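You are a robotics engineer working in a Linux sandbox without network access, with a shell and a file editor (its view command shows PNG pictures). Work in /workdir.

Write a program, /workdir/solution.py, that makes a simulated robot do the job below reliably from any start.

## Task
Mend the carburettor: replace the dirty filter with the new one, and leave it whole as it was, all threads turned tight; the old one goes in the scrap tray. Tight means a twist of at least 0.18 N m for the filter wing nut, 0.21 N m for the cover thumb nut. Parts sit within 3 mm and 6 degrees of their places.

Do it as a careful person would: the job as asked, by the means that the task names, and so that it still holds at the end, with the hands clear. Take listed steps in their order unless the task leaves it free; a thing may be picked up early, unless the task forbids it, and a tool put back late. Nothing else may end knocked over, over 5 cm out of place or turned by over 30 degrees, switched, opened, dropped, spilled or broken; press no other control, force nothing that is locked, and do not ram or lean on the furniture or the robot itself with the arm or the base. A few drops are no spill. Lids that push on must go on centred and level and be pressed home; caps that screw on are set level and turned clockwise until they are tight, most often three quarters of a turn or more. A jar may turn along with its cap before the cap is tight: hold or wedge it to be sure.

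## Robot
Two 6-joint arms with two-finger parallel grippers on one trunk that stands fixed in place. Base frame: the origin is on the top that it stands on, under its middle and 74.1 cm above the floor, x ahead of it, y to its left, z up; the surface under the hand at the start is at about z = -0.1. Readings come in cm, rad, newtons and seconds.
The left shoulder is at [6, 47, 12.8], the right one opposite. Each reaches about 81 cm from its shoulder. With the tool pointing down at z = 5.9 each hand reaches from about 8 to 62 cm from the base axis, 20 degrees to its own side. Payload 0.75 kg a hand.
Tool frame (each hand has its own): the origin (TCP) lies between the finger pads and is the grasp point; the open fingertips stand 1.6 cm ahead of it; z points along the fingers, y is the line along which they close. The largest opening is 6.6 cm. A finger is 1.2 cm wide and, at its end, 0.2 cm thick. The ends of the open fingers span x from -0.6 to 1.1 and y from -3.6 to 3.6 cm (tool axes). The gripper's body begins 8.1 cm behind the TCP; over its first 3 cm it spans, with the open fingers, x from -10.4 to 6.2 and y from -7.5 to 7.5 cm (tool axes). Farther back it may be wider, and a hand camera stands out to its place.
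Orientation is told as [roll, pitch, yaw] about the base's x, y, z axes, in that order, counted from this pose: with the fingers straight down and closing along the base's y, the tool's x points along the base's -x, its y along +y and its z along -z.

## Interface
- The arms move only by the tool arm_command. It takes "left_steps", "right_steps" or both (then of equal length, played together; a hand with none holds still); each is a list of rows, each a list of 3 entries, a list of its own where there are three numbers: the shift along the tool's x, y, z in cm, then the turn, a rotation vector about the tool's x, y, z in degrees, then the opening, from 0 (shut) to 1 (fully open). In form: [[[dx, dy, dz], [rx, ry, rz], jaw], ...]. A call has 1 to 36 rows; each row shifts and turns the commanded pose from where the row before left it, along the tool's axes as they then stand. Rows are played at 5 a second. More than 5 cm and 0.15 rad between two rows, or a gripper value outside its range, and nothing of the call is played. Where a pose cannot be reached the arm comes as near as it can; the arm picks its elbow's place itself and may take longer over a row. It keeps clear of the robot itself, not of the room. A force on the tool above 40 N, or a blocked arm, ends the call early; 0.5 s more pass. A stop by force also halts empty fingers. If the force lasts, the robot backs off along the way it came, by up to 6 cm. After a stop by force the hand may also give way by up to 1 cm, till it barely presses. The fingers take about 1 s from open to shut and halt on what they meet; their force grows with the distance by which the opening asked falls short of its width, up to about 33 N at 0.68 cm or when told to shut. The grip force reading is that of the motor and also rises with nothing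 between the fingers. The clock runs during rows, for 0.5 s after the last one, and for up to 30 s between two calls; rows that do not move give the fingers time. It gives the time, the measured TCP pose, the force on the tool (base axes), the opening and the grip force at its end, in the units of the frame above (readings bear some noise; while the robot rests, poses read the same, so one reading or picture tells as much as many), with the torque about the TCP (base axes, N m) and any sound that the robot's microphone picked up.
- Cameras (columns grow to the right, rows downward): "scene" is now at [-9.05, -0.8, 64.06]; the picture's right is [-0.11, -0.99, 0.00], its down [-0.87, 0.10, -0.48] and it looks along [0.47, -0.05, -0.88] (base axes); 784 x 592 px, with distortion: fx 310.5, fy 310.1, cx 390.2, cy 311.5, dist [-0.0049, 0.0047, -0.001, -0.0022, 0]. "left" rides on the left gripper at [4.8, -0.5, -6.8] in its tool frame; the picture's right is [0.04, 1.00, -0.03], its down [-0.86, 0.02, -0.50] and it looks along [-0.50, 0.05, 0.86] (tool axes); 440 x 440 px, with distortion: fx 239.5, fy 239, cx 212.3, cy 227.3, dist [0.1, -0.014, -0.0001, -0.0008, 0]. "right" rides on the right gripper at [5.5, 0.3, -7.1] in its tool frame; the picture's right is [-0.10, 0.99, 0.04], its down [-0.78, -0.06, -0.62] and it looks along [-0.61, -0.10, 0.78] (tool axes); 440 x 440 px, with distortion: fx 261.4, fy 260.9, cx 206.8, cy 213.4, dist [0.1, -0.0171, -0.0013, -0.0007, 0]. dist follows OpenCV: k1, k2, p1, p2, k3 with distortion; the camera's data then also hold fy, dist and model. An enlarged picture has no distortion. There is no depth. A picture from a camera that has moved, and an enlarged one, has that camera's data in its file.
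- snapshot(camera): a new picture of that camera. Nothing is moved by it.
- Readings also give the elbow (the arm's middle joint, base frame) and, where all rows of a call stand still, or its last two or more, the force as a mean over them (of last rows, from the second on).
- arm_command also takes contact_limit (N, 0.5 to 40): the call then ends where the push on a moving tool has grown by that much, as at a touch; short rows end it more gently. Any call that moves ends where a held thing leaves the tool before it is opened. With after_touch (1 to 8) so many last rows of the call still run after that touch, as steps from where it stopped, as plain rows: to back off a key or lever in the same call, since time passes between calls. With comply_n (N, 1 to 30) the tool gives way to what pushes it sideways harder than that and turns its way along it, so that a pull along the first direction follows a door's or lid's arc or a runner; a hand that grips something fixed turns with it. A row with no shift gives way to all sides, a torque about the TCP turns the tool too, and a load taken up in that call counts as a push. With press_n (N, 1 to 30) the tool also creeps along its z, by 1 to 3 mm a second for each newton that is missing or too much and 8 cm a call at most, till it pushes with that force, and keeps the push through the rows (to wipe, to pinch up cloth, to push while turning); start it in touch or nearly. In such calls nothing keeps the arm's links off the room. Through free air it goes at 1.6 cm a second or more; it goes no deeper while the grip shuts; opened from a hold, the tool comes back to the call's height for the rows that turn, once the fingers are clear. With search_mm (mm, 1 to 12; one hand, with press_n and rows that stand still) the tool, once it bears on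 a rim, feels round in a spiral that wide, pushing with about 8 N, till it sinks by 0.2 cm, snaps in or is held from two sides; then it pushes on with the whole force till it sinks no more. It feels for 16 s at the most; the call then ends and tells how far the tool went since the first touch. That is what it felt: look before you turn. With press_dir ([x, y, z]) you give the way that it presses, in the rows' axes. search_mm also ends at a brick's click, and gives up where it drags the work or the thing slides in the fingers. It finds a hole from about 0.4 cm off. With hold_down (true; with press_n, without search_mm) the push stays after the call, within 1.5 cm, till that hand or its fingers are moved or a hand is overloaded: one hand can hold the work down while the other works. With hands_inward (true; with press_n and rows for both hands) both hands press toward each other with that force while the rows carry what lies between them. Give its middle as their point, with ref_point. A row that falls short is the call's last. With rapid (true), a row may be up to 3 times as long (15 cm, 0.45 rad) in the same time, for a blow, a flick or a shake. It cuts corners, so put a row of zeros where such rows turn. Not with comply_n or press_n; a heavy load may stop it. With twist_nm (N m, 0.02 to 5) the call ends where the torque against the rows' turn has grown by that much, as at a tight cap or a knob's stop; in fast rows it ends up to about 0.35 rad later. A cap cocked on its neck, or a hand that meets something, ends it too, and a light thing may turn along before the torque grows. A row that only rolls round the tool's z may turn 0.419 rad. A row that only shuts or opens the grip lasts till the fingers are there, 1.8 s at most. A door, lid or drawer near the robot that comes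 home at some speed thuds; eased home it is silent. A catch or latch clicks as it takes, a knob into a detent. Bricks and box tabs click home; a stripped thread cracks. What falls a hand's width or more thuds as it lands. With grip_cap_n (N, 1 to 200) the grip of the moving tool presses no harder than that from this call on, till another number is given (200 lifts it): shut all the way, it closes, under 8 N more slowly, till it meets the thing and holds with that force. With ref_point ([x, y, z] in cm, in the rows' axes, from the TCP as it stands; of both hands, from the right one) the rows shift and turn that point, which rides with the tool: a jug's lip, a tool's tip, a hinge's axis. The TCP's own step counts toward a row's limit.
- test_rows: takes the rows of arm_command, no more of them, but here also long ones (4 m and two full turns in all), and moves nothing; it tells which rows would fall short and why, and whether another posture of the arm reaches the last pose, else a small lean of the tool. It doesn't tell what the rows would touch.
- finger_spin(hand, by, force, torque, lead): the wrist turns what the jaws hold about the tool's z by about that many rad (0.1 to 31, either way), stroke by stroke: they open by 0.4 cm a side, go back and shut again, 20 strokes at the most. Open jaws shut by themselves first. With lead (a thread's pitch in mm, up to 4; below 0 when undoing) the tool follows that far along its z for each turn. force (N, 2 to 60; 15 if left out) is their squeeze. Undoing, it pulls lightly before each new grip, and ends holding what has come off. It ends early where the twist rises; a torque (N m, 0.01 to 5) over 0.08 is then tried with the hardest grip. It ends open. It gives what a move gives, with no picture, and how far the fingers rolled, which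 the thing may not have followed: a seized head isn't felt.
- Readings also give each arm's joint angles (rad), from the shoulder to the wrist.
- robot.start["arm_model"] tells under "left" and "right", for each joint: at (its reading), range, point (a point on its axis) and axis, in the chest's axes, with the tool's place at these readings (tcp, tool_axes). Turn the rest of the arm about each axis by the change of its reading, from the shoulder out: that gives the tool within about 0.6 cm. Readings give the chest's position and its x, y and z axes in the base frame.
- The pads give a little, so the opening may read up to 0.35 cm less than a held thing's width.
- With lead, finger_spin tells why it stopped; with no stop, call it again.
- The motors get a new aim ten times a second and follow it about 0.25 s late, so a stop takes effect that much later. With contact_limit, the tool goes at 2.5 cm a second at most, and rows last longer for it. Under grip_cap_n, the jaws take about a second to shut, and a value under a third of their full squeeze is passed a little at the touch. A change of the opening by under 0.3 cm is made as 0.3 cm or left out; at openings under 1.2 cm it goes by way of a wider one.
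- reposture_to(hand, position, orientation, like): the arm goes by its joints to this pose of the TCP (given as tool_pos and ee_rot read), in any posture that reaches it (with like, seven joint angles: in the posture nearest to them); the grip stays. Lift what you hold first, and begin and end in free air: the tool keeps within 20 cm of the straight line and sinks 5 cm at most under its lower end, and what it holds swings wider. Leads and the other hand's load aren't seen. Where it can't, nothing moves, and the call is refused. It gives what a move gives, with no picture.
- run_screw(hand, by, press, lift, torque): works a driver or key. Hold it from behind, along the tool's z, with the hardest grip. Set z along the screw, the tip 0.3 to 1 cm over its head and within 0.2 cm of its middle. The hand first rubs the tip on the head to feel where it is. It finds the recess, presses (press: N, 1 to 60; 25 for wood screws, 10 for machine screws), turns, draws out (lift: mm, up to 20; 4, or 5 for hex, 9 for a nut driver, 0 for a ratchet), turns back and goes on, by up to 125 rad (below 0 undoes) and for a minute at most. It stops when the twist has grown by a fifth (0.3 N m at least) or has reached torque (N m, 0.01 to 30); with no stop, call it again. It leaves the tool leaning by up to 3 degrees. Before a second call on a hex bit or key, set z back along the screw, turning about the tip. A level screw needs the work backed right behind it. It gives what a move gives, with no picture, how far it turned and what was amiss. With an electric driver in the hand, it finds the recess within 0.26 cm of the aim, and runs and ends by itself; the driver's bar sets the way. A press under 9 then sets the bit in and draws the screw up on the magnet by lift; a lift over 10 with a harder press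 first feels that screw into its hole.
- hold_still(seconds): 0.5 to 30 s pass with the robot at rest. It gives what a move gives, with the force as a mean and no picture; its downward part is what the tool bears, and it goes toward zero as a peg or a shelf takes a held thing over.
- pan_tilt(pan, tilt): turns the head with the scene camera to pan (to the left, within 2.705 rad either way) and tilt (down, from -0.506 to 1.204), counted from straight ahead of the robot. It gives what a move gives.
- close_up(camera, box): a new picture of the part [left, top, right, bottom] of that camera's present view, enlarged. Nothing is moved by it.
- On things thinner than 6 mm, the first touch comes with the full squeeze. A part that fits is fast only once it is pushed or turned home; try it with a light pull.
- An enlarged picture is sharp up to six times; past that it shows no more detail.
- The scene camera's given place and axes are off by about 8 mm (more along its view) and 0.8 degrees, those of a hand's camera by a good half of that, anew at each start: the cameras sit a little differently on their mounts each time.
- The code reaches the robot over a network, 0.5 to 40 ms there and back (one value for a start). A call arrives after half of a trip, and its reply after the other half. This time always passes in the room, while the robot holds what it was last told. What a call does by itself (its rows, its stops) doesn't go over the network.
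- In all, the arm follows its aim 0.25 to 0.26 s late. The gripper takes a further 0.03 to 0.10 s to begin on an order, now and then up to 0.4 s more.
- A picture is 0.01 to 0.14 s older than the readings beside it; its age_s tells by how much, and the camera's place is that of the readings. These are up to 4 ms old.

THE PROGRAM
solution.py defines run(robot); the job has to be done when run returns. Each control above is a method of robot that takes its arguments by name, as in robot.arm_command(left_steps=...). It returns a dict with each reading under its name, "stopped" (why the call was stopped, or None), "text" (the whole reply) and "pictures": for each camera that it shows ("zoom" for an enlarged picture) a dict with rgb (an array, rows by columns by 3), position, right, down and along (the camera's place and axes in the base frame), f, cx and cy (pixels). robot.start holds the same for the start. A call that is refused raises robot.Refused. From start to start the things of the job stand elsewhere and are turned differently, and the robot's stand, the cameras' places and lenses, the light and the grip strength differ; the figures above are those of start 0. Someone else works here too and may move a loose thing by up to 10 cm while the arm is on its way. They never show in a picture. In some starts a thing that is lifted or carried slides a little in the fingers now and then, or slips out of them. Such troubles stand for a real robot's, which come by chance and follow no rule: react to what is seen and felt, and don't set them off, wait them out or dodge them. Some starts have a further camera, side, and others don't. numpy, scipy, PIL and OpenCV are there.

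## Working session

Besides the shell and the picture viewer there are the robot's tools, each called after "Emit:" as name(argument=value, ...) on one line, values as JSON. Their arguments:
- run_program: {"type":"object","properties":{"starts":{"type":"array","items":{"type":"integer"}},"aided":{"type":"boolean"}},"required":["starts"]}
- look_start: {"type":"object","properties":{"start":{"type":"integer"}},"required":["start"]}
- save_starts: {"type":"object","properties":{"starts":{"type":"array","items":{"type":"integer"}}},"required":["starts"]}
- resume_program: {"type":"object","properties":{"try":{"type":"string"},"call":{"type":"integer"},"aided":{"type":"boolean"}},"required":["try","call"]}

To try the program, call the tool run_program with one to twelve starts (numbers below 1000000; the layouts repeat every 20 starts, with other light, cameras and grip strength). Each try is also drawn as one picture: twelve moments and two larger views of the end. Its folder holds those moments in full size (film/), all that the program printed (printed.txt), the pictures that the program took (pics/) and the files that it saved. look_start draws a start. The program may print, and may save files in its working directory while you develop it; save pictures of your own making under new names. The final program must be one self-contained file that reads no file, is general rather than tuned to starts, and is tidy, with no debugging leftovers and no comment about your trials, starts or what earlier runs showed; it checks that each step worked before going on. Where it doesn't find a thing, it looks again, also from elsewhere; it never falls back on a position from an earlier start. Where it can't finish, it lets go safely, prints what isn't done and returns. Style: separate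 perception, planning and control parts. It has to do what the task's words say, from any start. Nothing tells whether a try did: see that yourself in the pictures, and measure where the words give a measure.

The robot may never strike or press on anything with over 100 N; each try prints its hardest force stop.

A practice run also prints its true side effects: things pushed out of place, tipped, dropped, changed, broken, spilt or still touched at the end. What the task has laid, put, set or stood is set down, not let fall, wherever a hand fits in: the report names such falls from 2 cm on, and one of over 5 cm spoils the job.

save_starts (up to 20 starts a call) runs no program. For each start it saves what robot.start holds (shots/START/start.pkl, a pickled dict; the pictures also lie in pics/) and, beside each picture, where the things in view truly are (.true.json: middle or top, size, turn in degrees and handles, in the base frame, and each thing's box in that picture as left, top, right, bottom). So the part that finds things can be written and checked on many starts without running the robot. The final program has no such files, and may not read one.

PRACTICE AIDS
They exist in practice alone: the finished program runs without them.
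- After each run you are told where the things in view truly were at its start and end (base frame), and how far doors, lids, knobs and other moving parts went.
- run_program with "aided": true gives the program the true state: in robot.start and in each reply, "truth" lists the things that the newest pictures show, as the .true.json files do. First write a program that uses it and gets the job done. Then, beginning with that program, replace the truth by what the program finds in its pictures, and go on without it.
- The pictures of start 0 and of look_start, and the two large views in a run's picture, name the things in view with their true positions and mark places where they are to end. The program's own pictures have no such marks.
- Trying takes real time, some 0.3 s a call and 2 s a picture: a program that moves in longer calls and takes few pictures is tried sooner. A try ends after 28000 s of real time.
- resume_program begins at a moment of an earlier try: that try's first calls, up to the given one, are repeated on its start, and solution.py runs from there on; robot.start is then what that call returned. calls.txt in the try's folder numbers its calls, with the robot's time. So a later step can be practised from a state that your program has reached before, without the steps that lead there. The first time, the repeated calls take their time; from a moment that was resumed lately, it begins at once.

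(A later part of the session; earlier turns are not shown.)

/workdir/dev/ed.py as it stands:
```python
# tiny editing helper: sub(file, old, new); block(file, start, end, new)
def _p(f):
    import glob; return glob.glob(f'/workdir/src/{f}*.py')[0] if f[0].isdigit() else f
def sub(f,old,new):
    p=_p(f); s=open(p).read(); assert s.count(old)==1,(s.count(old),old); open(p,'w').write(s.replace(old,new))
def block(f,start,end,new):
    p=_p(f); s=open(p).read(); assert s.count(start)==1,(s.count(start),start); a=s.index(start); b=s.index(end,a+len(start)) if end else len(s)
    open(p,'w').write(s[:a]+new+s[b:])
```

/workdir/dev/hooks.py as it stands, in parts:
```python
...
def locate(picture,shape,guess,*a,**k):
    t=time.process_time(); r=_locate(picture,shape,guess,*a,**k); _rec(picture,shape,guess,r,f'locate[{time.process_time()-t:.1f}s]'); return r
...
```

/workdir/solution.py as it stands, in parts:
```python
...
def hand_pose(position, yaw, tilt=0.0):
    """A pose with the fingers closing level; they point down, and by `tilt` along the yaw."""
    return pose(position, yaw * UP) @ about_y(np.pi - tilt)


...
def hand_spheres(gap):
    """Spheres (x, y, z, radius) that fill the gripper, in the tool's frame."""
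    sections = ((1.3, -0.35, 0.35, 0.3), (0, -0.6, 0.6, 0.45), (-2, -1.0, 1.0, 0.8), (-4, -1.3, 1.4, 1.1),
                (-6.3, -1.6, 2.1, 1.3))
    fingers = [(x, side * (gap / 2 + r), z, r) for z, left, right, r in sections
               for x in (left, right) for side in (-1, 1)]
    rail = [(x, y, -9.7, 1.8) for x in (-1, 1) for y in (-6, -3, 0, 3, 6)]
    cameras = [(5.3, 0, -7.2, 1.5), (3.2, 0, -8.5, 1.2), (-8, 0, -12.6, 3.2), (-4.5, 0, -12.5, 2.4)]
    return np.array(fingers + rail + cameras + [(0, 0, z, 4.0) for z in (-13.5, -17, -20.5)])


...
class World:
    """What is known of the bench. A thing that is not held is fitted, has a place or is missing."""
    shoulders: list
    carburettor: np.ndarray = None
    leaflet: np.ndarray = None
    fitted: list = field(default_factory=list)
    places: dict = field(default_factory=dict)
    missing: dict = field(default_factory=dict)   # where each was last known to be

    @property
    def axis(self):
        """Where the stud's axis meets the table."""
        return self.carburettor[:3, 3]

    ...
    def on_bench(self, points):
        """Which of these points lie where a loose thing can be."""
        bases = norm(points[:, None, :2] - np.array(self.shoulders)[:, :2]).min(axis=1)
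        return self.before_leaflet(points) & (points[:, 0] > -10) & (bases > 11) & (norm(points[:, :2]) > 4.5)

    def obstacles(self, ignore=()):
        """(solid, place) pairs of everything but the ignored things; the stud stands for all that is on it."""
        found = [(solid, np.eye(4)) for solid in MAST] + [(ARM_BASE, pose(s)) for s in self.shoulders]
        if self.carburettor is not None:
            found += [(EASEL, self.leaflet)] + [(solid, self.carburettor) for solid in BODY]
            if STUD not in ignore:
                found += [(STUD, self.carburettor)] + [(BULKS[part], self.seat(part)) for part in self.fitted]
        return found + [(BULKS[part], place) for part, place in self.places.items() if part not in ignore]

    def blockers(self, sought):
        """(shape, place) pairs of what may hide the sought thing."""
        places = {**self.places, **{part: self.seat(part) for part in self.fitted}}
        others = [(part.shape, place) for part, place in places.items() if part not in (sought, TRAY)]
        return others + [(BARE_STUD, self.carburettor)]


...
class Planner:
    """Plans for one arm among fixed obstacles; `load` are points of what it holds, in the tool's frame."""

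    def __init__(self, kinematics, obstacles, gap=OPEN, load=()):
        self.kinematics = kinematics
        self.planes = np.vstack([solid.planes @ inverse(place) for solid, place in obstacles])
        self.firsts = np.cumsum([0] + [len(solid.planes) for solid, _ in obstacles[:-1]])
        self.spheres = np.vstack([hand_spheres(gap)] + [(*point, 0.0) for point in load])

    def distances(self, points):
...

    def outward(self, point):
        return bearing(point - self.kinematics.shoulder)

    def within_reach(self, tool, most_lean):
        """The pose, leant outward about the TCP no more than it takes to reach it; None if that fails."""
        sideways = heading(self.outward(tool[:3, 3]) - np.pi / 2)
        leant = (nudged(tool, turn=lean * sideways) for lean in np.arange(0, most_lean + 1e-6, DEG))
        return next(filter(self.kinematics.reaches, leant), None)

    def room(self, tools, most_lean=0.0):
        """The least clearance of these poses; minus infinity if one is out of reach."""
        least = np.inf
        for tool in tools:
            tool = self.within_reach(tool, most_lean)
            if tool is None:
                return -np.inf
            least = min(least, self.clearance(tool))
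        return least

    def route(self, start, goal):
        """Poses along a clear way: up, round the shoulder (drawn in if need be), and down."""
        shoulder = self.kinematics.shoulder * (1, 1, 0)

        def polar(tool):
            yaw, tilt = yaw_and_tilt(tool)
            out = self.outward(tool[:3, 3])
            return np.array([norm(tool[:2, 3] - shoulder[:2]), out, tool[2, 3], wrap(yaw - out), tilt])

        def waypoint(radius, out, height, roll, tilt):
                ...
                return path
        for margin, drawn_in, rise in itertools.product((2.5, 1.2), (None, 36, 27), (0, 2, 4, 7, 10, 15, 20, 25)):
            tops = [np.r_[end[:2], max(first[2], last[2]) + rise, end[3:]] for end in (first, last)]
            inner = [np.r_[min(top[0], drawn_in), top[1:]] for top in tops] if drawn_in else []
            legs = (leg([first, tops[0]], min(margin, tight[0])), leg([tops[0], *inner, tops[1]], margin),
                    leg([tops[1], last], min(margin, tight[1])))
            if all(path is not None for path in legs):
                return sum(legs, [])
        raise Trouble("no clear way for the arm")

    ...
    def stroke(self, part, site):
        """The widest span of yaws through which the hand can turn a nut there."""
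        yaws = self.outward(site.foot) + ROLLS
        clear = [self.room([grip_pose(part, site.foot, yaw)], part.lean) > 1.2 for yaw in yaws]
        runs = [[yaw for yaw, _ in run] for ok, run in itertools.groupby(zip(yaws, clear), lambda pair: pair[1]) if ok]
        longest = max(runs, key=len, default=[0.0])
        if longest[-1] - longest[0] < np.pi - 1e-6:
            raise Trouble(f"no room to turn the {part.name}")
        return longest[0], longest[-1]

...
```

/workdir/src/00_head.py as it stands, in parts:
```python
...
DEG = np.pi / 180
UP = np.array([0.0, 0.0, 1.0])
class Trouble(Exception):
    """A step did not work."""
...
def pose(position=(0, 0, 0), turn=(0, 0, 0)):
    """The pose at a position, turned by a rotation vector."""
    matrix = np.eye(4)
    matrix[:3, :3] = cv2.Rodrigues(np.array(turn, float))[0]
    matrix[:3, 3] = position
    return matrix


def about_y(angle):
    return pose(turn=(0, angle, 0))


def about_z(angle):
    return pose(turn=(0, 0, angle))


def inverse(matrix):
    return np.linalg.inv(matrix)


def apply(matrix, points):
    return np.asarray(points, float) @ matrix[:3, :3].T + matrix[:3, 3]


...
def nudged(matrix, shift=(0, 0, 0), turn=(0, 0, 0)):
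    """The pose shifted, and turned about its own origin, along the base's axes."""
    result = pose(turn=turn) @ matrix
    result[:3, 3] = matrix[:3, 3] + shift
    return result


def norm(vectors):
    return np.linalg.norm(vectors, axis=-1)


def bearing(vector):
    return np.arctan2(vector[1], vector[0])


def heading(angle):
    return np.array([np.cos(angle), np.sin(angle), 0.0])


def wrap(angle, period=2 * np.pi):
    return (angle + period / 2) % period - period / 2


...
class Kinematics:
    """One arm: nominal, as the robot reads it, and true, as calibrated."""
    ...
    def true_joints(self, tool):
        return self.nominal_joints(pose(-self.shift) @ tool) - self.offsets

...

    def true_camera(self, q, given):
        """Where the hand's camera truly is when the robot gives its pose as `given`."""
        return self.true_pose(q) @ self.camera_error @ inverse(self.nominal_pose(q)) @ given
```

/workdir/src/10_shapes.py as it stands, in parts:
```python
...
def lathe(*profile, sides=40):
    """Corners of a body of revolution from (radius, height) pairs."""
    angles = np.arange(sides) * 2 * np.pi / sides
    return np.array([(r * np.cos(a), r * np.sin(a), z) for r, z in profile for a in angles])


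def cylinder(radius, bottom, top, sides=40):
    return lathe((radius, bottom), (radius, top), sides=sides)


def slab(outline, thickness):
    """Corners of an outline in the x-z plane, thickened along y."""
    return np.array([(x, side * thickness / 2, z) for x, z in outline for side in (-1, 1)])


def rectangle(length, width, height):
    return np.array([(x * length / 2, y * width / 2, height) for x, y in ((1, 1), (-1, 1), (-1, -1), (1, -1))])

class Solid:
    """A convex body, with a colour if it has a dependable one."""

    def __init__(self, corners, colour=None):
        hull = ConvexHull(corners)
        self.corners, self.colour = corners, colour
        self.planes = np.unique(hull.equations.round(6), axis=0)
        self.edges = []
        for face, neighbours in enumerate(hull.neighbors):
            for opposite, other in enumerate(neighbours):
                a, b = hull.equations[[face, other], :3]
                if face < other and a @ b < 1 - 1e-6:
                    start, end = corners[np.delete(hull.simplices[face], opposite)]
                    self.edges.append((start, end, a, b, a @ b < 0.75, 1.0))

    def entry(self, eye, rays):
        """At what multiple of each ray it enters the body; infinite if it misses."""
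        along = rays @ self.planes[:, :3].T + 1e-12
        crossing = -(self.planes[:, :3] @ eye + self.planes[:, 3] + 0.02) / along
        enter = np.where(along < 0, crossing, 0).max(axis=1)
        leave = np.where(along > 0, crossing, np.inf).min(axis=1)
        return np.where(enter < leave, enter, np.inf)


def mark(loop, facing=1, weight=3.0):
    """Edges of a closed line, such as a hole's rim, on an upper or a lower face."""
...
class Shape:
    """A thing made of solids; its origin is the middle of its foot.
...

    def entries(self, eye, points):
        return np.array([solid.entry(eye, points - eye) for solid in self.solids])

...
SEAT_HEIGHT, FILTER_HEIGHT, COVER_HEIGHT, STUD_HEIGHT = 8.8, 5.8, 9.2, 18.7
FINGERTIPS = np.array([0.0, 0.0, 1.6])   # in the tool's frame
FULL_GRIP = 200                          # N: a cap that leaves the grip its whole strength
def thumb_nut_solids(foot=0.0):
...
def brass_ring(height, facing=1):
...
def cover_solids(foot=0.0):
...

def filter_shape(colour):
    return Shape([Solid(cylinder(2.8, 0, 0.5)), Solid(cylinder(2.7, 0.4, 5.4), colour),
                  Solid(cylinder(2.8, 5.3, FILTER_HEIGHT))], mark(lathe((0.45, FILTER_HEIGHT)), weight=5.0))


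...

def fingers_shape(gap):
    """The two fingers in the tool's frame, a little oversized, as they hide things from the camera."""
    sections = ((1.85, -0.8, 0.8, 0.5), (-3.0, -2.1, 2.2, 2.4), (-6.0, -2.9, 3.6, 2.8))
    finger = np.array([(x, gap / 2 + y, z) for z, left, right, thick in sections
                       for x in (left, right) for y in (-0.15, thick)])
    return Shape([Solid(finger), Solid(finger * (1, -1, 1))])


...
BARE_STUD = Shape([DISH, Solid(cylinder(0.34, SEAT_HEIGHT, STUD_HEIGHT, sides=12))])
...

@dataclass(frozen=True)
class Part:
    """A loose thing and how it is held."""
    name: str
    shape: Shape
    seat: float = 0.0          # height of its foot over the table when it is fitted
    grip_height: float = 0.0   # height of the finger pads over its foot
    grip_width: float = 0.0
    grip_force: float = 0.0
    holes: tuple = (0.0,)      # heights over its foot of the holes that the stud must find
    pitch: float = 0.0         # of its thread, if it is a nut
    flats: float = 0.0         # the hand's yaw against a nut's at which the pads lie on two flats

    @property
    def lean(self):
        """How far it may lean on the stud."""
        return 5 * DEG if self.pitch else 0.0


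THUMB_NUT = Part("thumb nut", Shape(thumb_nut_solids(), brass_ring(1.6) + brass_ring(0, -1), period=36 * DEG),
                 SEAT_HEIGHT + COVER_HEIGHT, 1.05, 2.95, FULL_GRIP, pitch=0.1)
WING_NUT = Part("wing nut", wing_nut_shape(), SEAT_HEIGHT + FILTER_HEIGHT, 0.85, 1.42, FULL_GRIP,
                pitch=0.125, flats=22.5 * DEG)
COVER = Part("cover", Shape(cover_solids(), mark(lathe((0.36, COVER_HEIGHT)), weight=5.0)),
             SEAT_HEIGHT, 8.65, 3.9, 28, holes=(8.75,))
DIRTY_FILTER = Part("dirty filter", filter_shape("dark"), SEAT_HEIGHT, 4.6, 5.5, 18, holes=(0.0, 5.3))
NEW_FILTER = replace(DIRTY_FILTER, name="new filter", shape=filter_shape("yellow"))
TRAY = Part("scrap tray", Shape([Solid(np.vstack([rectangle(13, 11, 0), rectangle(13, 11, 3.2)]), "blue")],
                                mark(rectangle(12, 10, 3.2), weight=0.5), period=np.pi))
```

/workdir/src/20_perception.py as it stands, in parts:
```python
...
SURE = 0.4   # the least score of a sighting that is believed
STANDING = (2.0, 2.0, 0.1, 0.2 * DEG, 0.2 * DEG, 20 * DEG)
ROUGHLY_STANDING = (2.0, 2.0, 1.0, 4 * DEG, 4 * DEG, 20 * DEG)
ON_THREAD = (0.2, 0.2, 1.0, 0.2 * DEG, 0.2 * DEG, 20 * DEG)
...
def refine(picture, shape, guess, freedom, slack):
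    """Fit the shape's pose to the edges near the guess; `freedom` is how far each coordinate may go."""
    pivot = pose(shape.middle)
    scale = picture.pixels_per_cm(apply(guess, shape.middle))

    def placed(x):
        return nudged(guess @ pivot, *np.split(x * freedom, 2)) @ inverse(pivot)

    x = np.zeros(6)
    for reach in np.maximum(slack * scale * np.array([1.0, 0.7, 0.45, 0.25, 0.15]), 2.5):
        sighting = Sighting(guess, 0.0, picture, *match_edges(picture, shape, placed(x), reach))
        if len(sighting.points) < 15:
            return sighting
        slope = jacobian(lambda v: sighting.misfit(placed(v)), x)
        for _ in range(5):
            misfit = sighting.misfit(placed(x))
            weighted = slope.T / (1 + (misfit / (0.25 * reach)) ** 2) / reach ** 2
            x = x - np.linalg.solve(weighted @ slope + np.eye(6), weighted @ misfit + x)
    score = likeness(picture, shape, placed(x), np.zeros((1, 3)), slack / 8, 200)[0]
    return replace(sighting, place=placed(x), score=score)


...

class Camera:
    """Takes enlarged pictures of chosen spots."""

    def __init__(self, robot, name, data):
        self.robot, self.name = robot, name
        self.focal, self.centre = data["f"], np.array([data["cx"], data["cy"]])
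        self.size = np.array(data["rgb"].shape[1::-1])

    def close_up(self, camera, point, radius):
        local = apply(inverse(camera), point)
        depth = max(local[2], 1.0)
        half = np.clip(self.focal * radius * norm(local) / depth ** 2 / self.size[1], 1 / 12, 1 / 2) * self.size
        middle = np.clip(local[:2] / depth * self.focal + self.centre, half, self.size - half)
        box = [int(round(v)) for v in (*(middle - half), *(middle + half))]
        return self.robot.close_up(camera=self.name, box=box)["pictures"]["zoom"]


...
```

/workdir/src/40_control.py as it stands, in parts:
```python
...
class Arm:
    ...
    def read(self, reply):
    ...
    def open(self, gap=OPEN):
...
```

View /tmp/m.png

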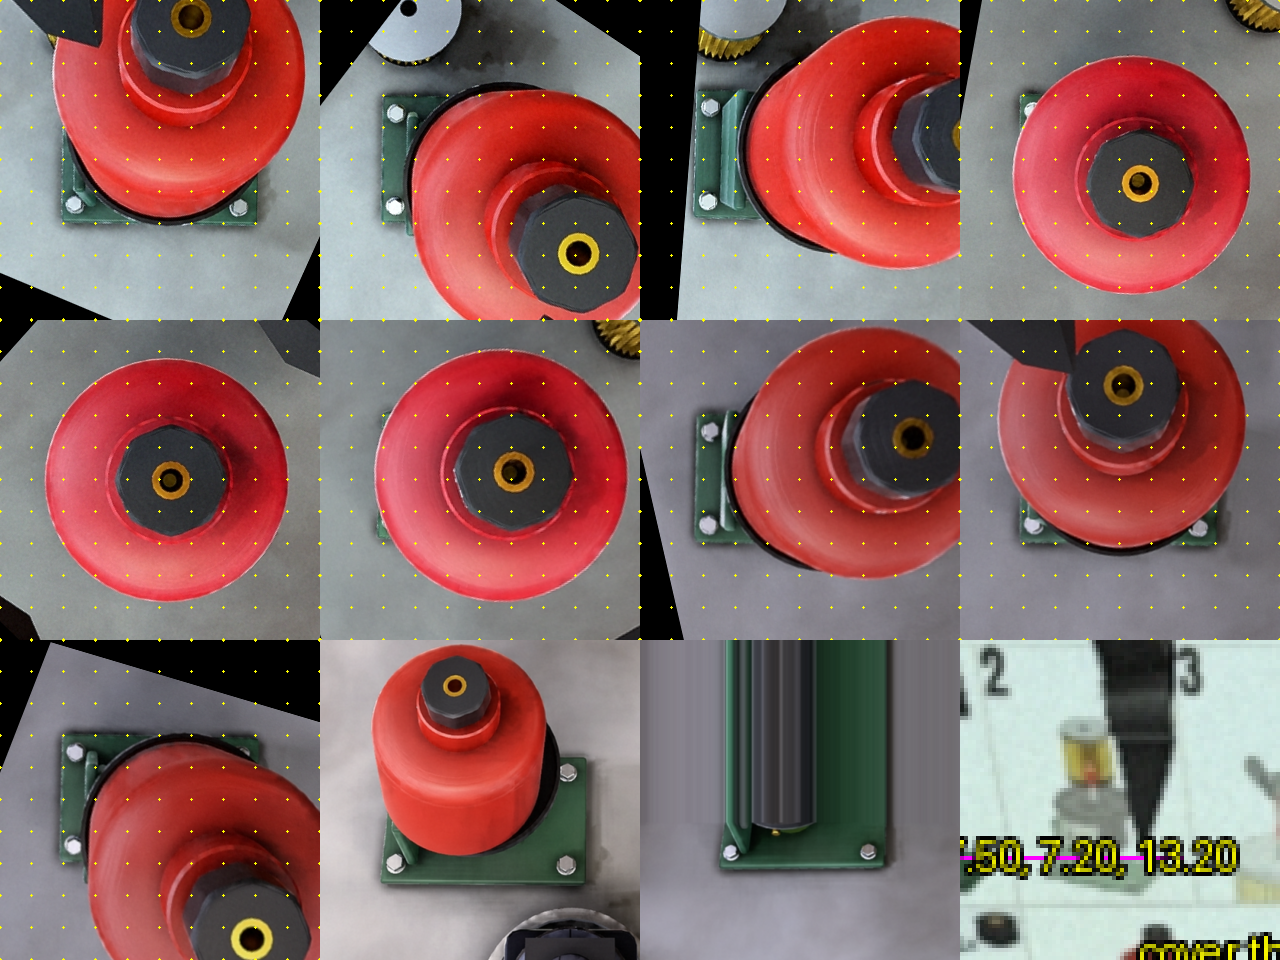

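```bash
cd /workdir && git add -A src dev && git commit -qm v2 && python - <<'EOF'
exec(open('/workdir/dev/ed.py').read())
sub('00','''    def true_camera(''','''    def outward(self, point):
        return bearing(point - self.shoulder)

    def within_reach(self, tool, most_lean):
        """The pose, leant outward about the TCP no more than it takes to reach it; None if that fails."""
        sideways = heading(self.outward(tool[:3, 3]) - np.pi / 2)
        leant = (nudged(tool, turn=lean * sideways) for lean in np.arange(0, most_lean + 1e-6, DEG))
        return next(filter(self.reaches, leant), None)

    def true_camera(''')
sub('10','''    def entries(''','''    def footing(self, place):
        """The point under its middle that is level with its lowest corner."""
        return np.r_[apply(place, self.middle)[:2], apply(place, self.corners)[:, 2].min()]

    def entries(''')
sub('10','for y in (-0.15, thick)','for y in (0, thick)')
block('10','@dataclass(frozen=True)\nclass Part','','''@dataclass(frozen=True)
class Grip:
    """A way to hold a part, with the pads closing across its axis."""
    height: float              # of the pads over the part's foot
    width: float
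    force: float = FULL_GRIP
    yaw: float = None          # of the hand against the part, where that matters
    most_tilt: float = np.pi   # of the fingers against the part's axis
    firm: bool = True          # enough so for work on the stud


@dataclass(frozen=True, eq=False)
class Part:
    """A loose thing."""
    name: str
    shape: Shape
    tumbles: tuple = ()        # poses other than upright in which it can rest on the table
    grips: tuple = ()          # the last one serves when it lies on its side
    seat: float = 0.0          # height of its foot over the table when it is fitted
    holes: tuple = (0.0,)      # heights over its foot of the holes that the stud must find
    pitch: float = 0.0         # of its thread, if it is a nut

    @property
    def lean(self):
        """How far it may lean on the stud."""
        return 5 * DEG if self.pitch else 0.0


def tumbled(shape, tip, roll=0.0):
    """The shape's pose on the ground when it is turned about its axis and then tipped over."""
    place = about_y(tip * DEG) @ about_z(roll * DEG)
    return pose(-shape.footing(place)) @ place


def thumb_nut():
    shape = Shape(thumb_nut_solids(), brass_ring(1.6) + brass_ring(0, -1), period=36 * DEG)
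    return Part("thumb nut", shape, (tumbled(shape, 90), tumbled(shape, 180)), (Grip(1.05, 2.95),),
                SEAT_HEIGHT + COVER_HEIGHT, pitch=0.1)


def cover():
    shape = Shape(cover_solids(), mark(lathe((0.36, COVER_HEIGHT)), weight=5.0))
    return Part("cover", shape, (tumbled(shape, 90),), (Grip(8.6, 3.9, 28, most_tilt=50 * DEG),),
                SEAT_HEIGHT, holes=(8.75,))


def wing_nut():
    wing = slab([(0.7, 0.15), (0.9, 0.15), (1.7, 0.7), (1.9, 1.25), (1.8, 1.6), (1.4, 1.7), (1, 1.5), (0.7, 0.9)], 0.3)
    shape = Shape([Solid(cylinder(0.8, 0, 0.8)), Solid(wing), Solid(wing * (-1, 1, 1))],
                  mark(lathe((0.425, 0.8))) + mark(lathe((0.425, 0)), -1), period=np.pi)
    by_hub = [Grip(0.85, 1.42, yaw=yaw * DEG) for yaw in (-22.5, 22.5)]
    by_wing_tips = Grip(1.15, 3.65, 15, yaw=90 * DEG, firm=False)
    return Part("wing nut", shape, (tumbled(shape, 90, 71), tumbled(shape, 90, 109)), (*by_hub, by_wing_tips),
                SEAT_HEIGHT + FILTER_HEIGHT, pitch=0.125)


def air_filter(name, colour):
    shape = Shape([Solid(cylinder(2.8, 0, 0.5)), Solid(cylinder(2.7, 0.4, 5.4), colour),
                   Solid(cylinder(2.8, 5.3, FILTER_HEIGHT))],
                  mark(lathe((0.45, FILTER_HEIGHT)), weight=5.0) + mark(lathe((0.45, 0)), -1, 5.0))
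    return Part(name, shape, (tumbled(shape, 90),), (Grip(4.4, 5.5, 18),), SEAT_HEIGHT, holes=(0.0, 5.3))


THUMB_NUT, COVER, WING_NUT = thumb_nut(), cover(), wing_nut()
DIRTY_FILTER, NEW_FILTER = air_filter("dirty filter", "dark"), air_filter("new filter", "yellow")
TRAY = Part("scrap tray", Shape([Solid(box(13, 11, 3.2), "blue")], mark(rectangle(12, 10, 3.2), weight=0.5), np.pi))
''')
block('10','def filter_shape','def fingers_shape','')
sub('10','''class Solid:''','''def box(length, width, height):
    return np.vstack([rectangle(length, width, 0), rectangle(length, width, height)])


class Solid:''')

sub('20','STANDING = (2.0, 2.0, 0.1, 0.2 * DEG, 0.2 * DEG, 20 * DEG)\nROUGHLY','STANDING = (2.0, 2.0, 0.1, 0.2 * DEG, 0.2 * DEG, 20 * DEG)\nROUGHLY')
sub('20','np.zeros((1, 3)), slack / 8, 200)[0]','np.zeros((1, 3)), shape.size / 150, 200)[0]')
sub('20','''class Camera:''','''def locate_loose(picture, part, footing, radius, **options):
    """The best sighting of a thing in any of the poses in which it can rest, or None."""
    sightings = [locate(picture, part.shape, pose(footing) @ rest, radius, **options)
                 for rest in (np.eye(4), *part.tumbles)]
    return max(filter(None, sightings), key=lambda sighting: sighting.score, default=None)


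class Camera:''')
EOF
cat > src/30_planning.py <<'EOF'


# ======================================================================================
# Planning: what is where, clear hand poses, routes and carries
# ======================================================================================

OPEN = 6.6   # the fingers' widest gap
PADS = 0.9   # how far ahead of the TCP the middle of a grip lies
ROLLS = np.arange(-160, 161, 20) * DEG
TILTS = np.array([0, 10, 20, -10, 30, -20, -30, 45, -45]) * DEG

MAST = [Solid(cylinder(4.7, -1, 10, sides=12)),
        Solid(np.vstack([lathe((2.4, 8), sides=12), lathe((2.4, 55), sides=12) + (-14, 0, 0)]))]
ARM_BASE = Solid(cylinder(9.0, -14, 4, sides=12))
EASEL = Solid(slab([(-0.5, 0), (14.5, 27), (20, 27), (20, 0)], 43))
PLATE = Solid(cylinder(7.7, 0, 1.1, sides=12))
BODY = Solid(cylinder(5.3, 0, 9.4, sides=12))
STUD = Solid(cylinder(1.0, 0, STUD_HEIGHT, sides=12))
BULKS = {part: [Solid(cylinder(1.03 * norm(part.shape.corners[:, :2]).max(), 0, part.shape.height, sides=12))]
         for part in (THUMB_NUT, COVER, WING_NUT, DIRTY_FILTER, NEW_FILTER)}
BULKS[TRAY] = [Solid(wall * (side, side, 1)) for side in (-1, 1)
               for wall in (box(0.6, 11, 3.2) + (6.2, 0, 0), box(13, 0.6, 3.2) + (0, 5.2, 0))]


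def hand_pose(position, yaw, tilt=0.0):
    """A pose with the fingers closing level; they point down, and by `tilt` along the yaw."""
    return pose(position, yaw * UP) @ about_y(np.pi - tilt)


def yaw_and_tilt(tool):
    yaw = bearing(tool[:, 1]) - np.pi / 2
    return yaw, np.arctan2(tool[:3, 2] @ heading(yaw), -tool[2, 2])


def hover_pose(tool):
    """From here the hand looks at a part before it closes in to the given pose."""
    return nudged(tool @ pose(-3 * UP), 2 * UP)


def hand_spheres(gap):
    """Spheres (x, y, z, radius) that fill the gripper, in the tool's frame."""
    sections = ((1.3, -0.35, 0.35, 0.3), (0, -0.6, 0.6, 0.45), (-2, -1.0, 1.0, 0.8), (-4, -1.3, 1.4, 1.1),
                (-6.3, -1.6, 2.1, 1.3))
    fingers = [(x, side * (gap / 2 + r), z, r) for z, left, right, r in sections
               for x in (left, right) for side in (-1, 1)]
    rail = [(x, y, -9.7, 1.8) for x in (-1, 1) for y in (-6, -3, 0, 3, 6)]
    camera_and_motor = [(5.3, 0, -7.2, 1.5), (3.2, 0, -8.5, 1.2), (-8, 0, -12.6, 3.2), (-4.5, 0, -12.5, 2.4)]
    return np.array(fingers + rail + camera_and_motor + [(0, 0, z, 4.0) for z in (-13.5, -17, -20.5)])


@dataclass(frozen=True)
class Pick:
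    """How the hand comes to a part."""
    part: Part
    grip: Grip
    yaw: float
    tilt: float = 0.0

    def tool(self, place):
        """The hand's pose for gripping the part at this place, with the fingertips off the ground."""
        point = apply(place, self.grip.height * UP)
        depth = (FINGERTIPS[2] - PADS) * np.cos(self.tilt) + 0.6 * abs(np.sin(self.tilt))
        point[2] = max(point[2], self.part.shape.footing(place)[2] + depth + 0.1)
        return hand_pose(point, self.yaw, self.tilt) @ pose(-PADS * UP)

    def aligned(self, place):
        """The pick turned to the nearest yaw that the grip allows at this place."""
        if lies(place):
            wanted = bearing(place[:, 2])
        else:
            wanted = self.yaw if self.grip.yaw is None else bearing(place[:, 0]) + self.grip.yaw
        return replace(self, yaw=self.yaw + wrap(wanted - self.yaw, np.pi))


def lies(place):
    return abs(place[2, 2]) < 0.8


@dataclass(frozen=True)
class Site:
    """Where a part is taken from or put."""
    footing: np.ndarray
    lift: float = 3.0      # how far it must rise there to be free
    on_stud: bool = False
    lying: bool = False    # whether it is put on its side
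    yaw: float = 0.0       # of the hand that puts it

    def tool(self, part, hold):
        """The hand's pose for having a part here that it holds like that."""
        yaw, tilt = yaw_and_tilt(inverse(hold))
        place = about_z(self.yaw) @ about_y(self.lying * np.sign(tilt) * np.pi / 2) @ about_z(-yaw)
        return pose(self.footing - part.shape.footing(place)) @ place @ inverse(hold)


@dataclass
class World:
    """What is known of the bench. A thing that is not held is fitted, has a place or is missing."""
    shoulders: list
    carburettor: np.ndarray = None
    leaflet: np.ndarray = None
    fitted: list = field(default_factory=list)
    places: dict = field(default_factory=dict)
    missing: dict = field(default_factory=dict)   # where each was last known to be

    @property
    def axis(self):
        """Where the stud's axis meets the table."""
        return self.carburettor[:3, 3]

    def seat(self, part):
        return pose(self.axis + part.seat * UP)

    def place_of(self, part):
        return self.seat(part) if part in self.fitted else self.places[part]

    def remove(self, part):
        self.places.pop(part, None)
        self.fitted = [other for other in self.fitted if other is not part]

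    def miss(self, part):
        self.missing[part] = self.place_of(part)[:3, 3]
        self.remove(part)

    def under(self, point):
        return np.r_[point[:2], self.axis[2]]

    def stud_site(self, part):
        return Site(self.axis + part.seat * UP, STUD_HEIGHT + 1.2 - part.seat, on_stud=True)

    def tray_site(self):
        return Site(apply(self.places[TRAY], 0.35 * UP), 4.5)

    def site_at(self, part, place):
        footing = part.shape.footing(place)
        return self.stud_site(part) if norm(self.under(footing) - self.axis) < 2 else Site(footing)

    def in_tray(self, part):
        local = apply(inverse(self.places[TRAY]), part.shape.footing(self.places[part]))
        return bool(np.all(np.abs(local) < (4.5, 3.5, 1.5)))

    def before_leaflet(self, points):
        local = apply(inverse(self.leaflet), points)
        return (local[:, 0] < 0) | (np.abs(local[:, 1]) > 25)

    def from_shoulders(self, points):
        return norm(points[:, None, :2] - np.array(self.shoulders)[:, :2]).min(axis=1)

    def on_bench(self, points):
        """Which of these points lie where a loose thing can be."""
        clear_of_robot = (points[:, 0] > -10) & (self.from_shoulders(points) > 11) & (norm(points[:, :2]) > 4.5)
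        return clear_of_robot & self.before_leaflet(points)

    def obstacles(self, ignore=()):
        """(solid, place) pairs of everything but the ignored things; the stud stands for all that is on it."""
        found = [(solid, np.eye(4)) for solid in MAST] + [(ARM_BASE, pose(s)) for s in self.shoulders]
        if self.carburettor is not None:
            found += [(EASEL, self.leaflet)]
            found += [(solid, self.carburettor) for solid in (PLATE, BODY, STUD) if solid not in ignore]
        things = [*self.places, *(() if STUD in ignore else self.fitted)]
        return found + [(solid, self.place_of(part)) for part in things if part not in ignore for solid in BULKS[part]]

    def blockers(self, sought):
        """(shape, place) pairs of what may hide the sought thing."""
        others = [part for part in (*self.places, *self.fitted) if part not in (sought, TRAY)]
        return [(part.shape, self.place_of(part)) for part in others] + [(BARE_STUD, self.carburettor)]


class Planner:
    """Plans for one arm among fixed obstacles; `load` are points of what it holds, in the tool's frame."""

    ROUTE_LEAN = 15 * DEG

    def __init__(self, kinematics, obstacles, gap=OPEN, load=()):
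        self.kinematics = kinematics
        self.planes = np.vstack([solid.planes @ inverse(place) for solid, place in obstacles])
        self.firsts = np.cumsum([0] + [len(solid.planes) for solid, _ in obstacles[:-1]])
        self.spheres = np.vstack([hand_spheres(gap)] + [(*point, 0.0) for point in load])

    def distances(self, points):
        heights = points @ self.planes[:, :3].T + self.planes[:, 3]
        return np.maximum.reduceat(heights, self.firsts, axis=1).min(axis=1)

    def clearance(self, tool):
        q = self.kinematics.true_joints(tool)
        forearm = heading(q[0]) * np.sin(q[1] + q[2]) + UP * np.cos(q[1] + q[2])
        arm = apply(tool, -Kinematics.HAND * UP) - np.outer((6, 12, 18), forearm)
        distances = self.distances(np.vstack([apply(tool, self.spheres[:, :3]), arm]))
        return (distances - np.r_[self.spheres[:, 3], 4, 4, 3]).min()

    def room(self, tools, most_lean=0.0):
        """The least clearance of these poses; minus infinity if one is out of reach."""
        least = np.inf
        for tool in tools:
            tool = self.kinematics.within_reach(tool, most_lean)
            if tool is None:
                return -np.inf
            least = min(least, self.clearance(tool))
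        return least

    def polar(self, tool):
        """A pose as radius and bearing from the shoulder, height, roll against that bearing, and tilt."""
        yaw, tilt = yaw_and_tilt(tool)
        out = self.kinematics.outward(tool[:3, 3])
        return np.array([norm(tool[:2, 3] - self.kinematics.shoulder[:2]), out, tool[2, 3], wrap(yaw - out), tilt])

    def waypoint(self, radius, out, height, roll, tilt):
        """The pose with these polar coordinates, leant and drawn in as far as the arm needs; or None."""
        for nearer in np.arange(radius, radius - 20, -1.0):
            position = self.kinematics.shoulder * (1, 1, 0) + nearer * heading(out) + height * UP
            tool = self.kinematics.within_reach(hand_pose(position, out + roll, tilt), self.ROUTE_LEAN)
            if tool is not None:
                return tool
        return None

    def path(self, corners, margins):
        """Poses from corner to corner, or None if a stretch comes nearer to something than its margin."""
        path = []
        for a, b, margin in zip(corners, corners[1:], margins):
            change = b - a
            steps = max(norm(change[:3] * (1, max(a[0], b[0]), 1)) / 1.8, np.abs(change[3:]).max() / 0.11)
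            for corner in np.linspace(a, b, int(np.ceil(steps)) + 1)[1:]:
                path.append(self.waypoint(*corner))
                if path[-1] is None or self.clearance(path[-1]) < margin:
                    return None
        return path

    def route(self, start, goal):
        """Poses along a clear way: up, round the shoulder (drawn in if need be), and down."""
        first, last = self.polar(start), self.polar(goal)
        tight = np.array([self.clearance(start), self.clearance(goal)]) - 0.6
        ways = []
        if norm(start[:3, 3] - goal[:3, 3]) < 3 and np.abs(first - last)[3:].max() < 0.5:
            ways.append(([first, last], [min(2.5, *tight)]))
        for margin, drawn_in, rise in itertools.product((2.5, 1.2, 0.3), (np.inf, 36, 27), (0, 2, 4, 7, 10, 15, 22)):
            up, down = (np.r_[end[:2], max(first[2], last[2]) + rise, end[3:]] for end in (first, last))
            inner = [np.r_[min(top[0], drawn_in), top[1:]] for top in (up, down)]
            leaving, arriving = np.minimum(tight, margin)
            ways.append(([first, up, *inner, down, last], [leaving, margin, margin, margin, arriving]))
        for corners, margins in ways:
            path = self.path(corners, margins)
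            if path is not None:
                return path
        raise Trouble("no clear way for the arm")

    def ranked(self, options, tools, site, lean):
        """The options whose hand poses will do for taking or putting a part at the site, the best first."""
        merits = []
        for tool in tools:
            room = self.room([nudged(tool, site.lift * UP), hover_pose(tool), tool], lean)
            roll = abs(self.polar(tool)[3])
            merits.append(min(room, 3.5) - 0.4 * roll if room > 0.7 and roll < 150 * DEG else -np.inf)
        return [options[index] for index in np.argsort(merits)[::-1] if merits[index] > -np.inf]

    def stroke(self, part, seat):
        """The widest span of yaws through which the hand can turn a nut on its seat."""
        yaws = self.kinematics.outward(seat[:3, 3]) + ROLLS
        clear = {yaw: self.room([Pick(part, part.grips[0], yaw).tool(seat)], part.lean) > 1.2 for yaw in yaws}
        longest = max((list(run) for free, run in itertools.groupby(yaws, clear.get) if free), key=len, default=[0.0])
        if longest[-1] - longest[0] < np.pi - 1e-6:
            raise Trouble(f"no room to turn the {part.name}")
        return longest[0], longest[-1]

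    def viewpoints(self, mount, point, spots, count):
        """Hand poses, as unlike as can be, in which the point lies at one of these spots of the camera's frame."""
        tools = []
        for roll, tilt, spot in itertools.product(ROLLS[1::2], np.arange(-15, 46, 15) * DEG, spots):
            tool = hand_pose((0, 0, 0), self.kinematics.outward(point) + roll, tilt)
            tool[:3, 3] = point - apply(tool @ mount, spot)
            if self.room([tool]) > 4.0 and abs(self.polar(tool)[3]) < ROLLS[-1]:
                tools.append(tool)
        if not tools:
            return []
        joints = np.array([self.kinematics.true_joints(tool) for tool in tools]) * (3, 2, 1, 2, 2, 0.8)
        chosen = [norm(joints - np.median(joints, axis=0)).argmin()]
        while len(chosen) < min(count, len(tools)):
            chosen.append(norm(joints[:, None] - joints[chosen]).min(axis=1).argmax())
        return [tools[index] for index in chosen]


class Reach:
    """Tells how one arm can take and put parts in the world as it stands."""

    def __init__(self, kinematics, world):
        self.kinematics, self.world = kinematics, world

    def planner(self, *ignore):
        return Planner(self.kinematics, self.world.obstacles(ignore))

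    def ranked(self, options, tools, part, site):
        planner = self.planner(part, PLATE, STUD if site.on_stud else None)
        return planner.ranked(options, tools, site, part.lean * site.on_stud)

    def picks(self, part, place, grip, tilt):
        """The picks with this grip and tilt that will do, the best first."""
        yaws = self.kinematics.outward(place[:3, 3]) + ROLLS
        picks = [Pick(part, grip, yaw, tilt).aligned(place) for yaw in yaws]
        picks = list({round(wrap(pick.yaw), 3): pick for pick in picks}.values())
        return self.ranked(picks, [pick.tool(place) for pick in picks], part, self.world.site_at(part, place))

    def put(self, part, hold, site):
        """The site with the best yaw for putting a part there that is held like that, or None."""
        tilt = abs(yaw_and_tilt(site.tool(part, hold))[1])
        if tilt > (55 if not site.on_stud else 7 if part.pitch else 35) * DEG:
            return None
        sites = [replace(site, yaw=yaw) for yaw in self.kinematics.outward(site.footing) + ROLLS]
        return next(iter(self.ranked(sites, [option.tool(part, hold) for option in sites], part, site)), None)

    def free_sites(self, part, lying=False):
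        """Bare places on the table between the arms with room round them, the handiest first."""
        world = self.world
        spots = np.array(list(itertools.product(np.arange(6, 41, 3.0), np.arange(-36, 37, 3.0), [world.axis[2]])))
        room = self.planner(part).distances(spots + 0.5 * UP) - part.shape.size / 2
        cost = norm(spots - world.under(world.axis + self.kinematics.shoulder) / 2) + 3 * np.maximum(7.5 - room, 0)
        usable = (room > 3.5) & (world.from_shoulders(spots) > 23)
        return [Site(spot, lying=lying) for spot in spots[usable][cost[usable].argsort()]]


@dataclass
class Carry:
    """One arm's taking of a part and putting it at a site, where it then has `place`."""
    reach: Reach
    pick: Pick
    site: Site
    place: np.ndarray


def carries(reaches, part, place, sites):
    """All ways to carry a part from its place to one of the sites, those with the least tilt of the hand first."""
    holds = []
    for grip, tilt, reach in itertools.product(part.grips[-1:] if lies(place) else part.grips, TILTS, reaches):
        for pick in reach.picks(part, place, grip, tilt)[:2 if lies(place) else 1]:
            hold = inverse(pick.tool(place)) @ place
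            slant = abs(yaw_and_tilt(inverse(hold))[1])
            if slant <= grip.most_tilt:
                holds.append((round(max(abs(tilt), slant) + 0.2 * (tilt < 0) + (not grip.firm), 1), reach, pick, hold))
    for _, reach, pick, hold in sorted(holds, key=lambda entry: entry[0]):
        for site in sites:
            site = reach.put(part, hold, site) if pick.grip.firm or not site.on_stud else None
            if site:
                yield Carry(reach, pick, site, site.tool(part, hold) @ hold)


def plan_carry(reaches, finishers, part, place, goal, stops):
    """The first carry of a way to the goal with so many stops on the table, or None.

    One of the finishers makes the last carry, and the part stands upright for it.
    """
    if stops == 0:
        return next(carries(finishers, part, place, [goal]), None)
    options = carries(reaches, part, place, finishers[0].free_sites(part, lying=stops > 1))
    return next((carry for carry in itertools.islice(options, 300)
                 if plan_carry(reaches, finishers, part, carry.place, goal, stops - 1)), None)
EOF
```

```text
bash: git: command not found
```

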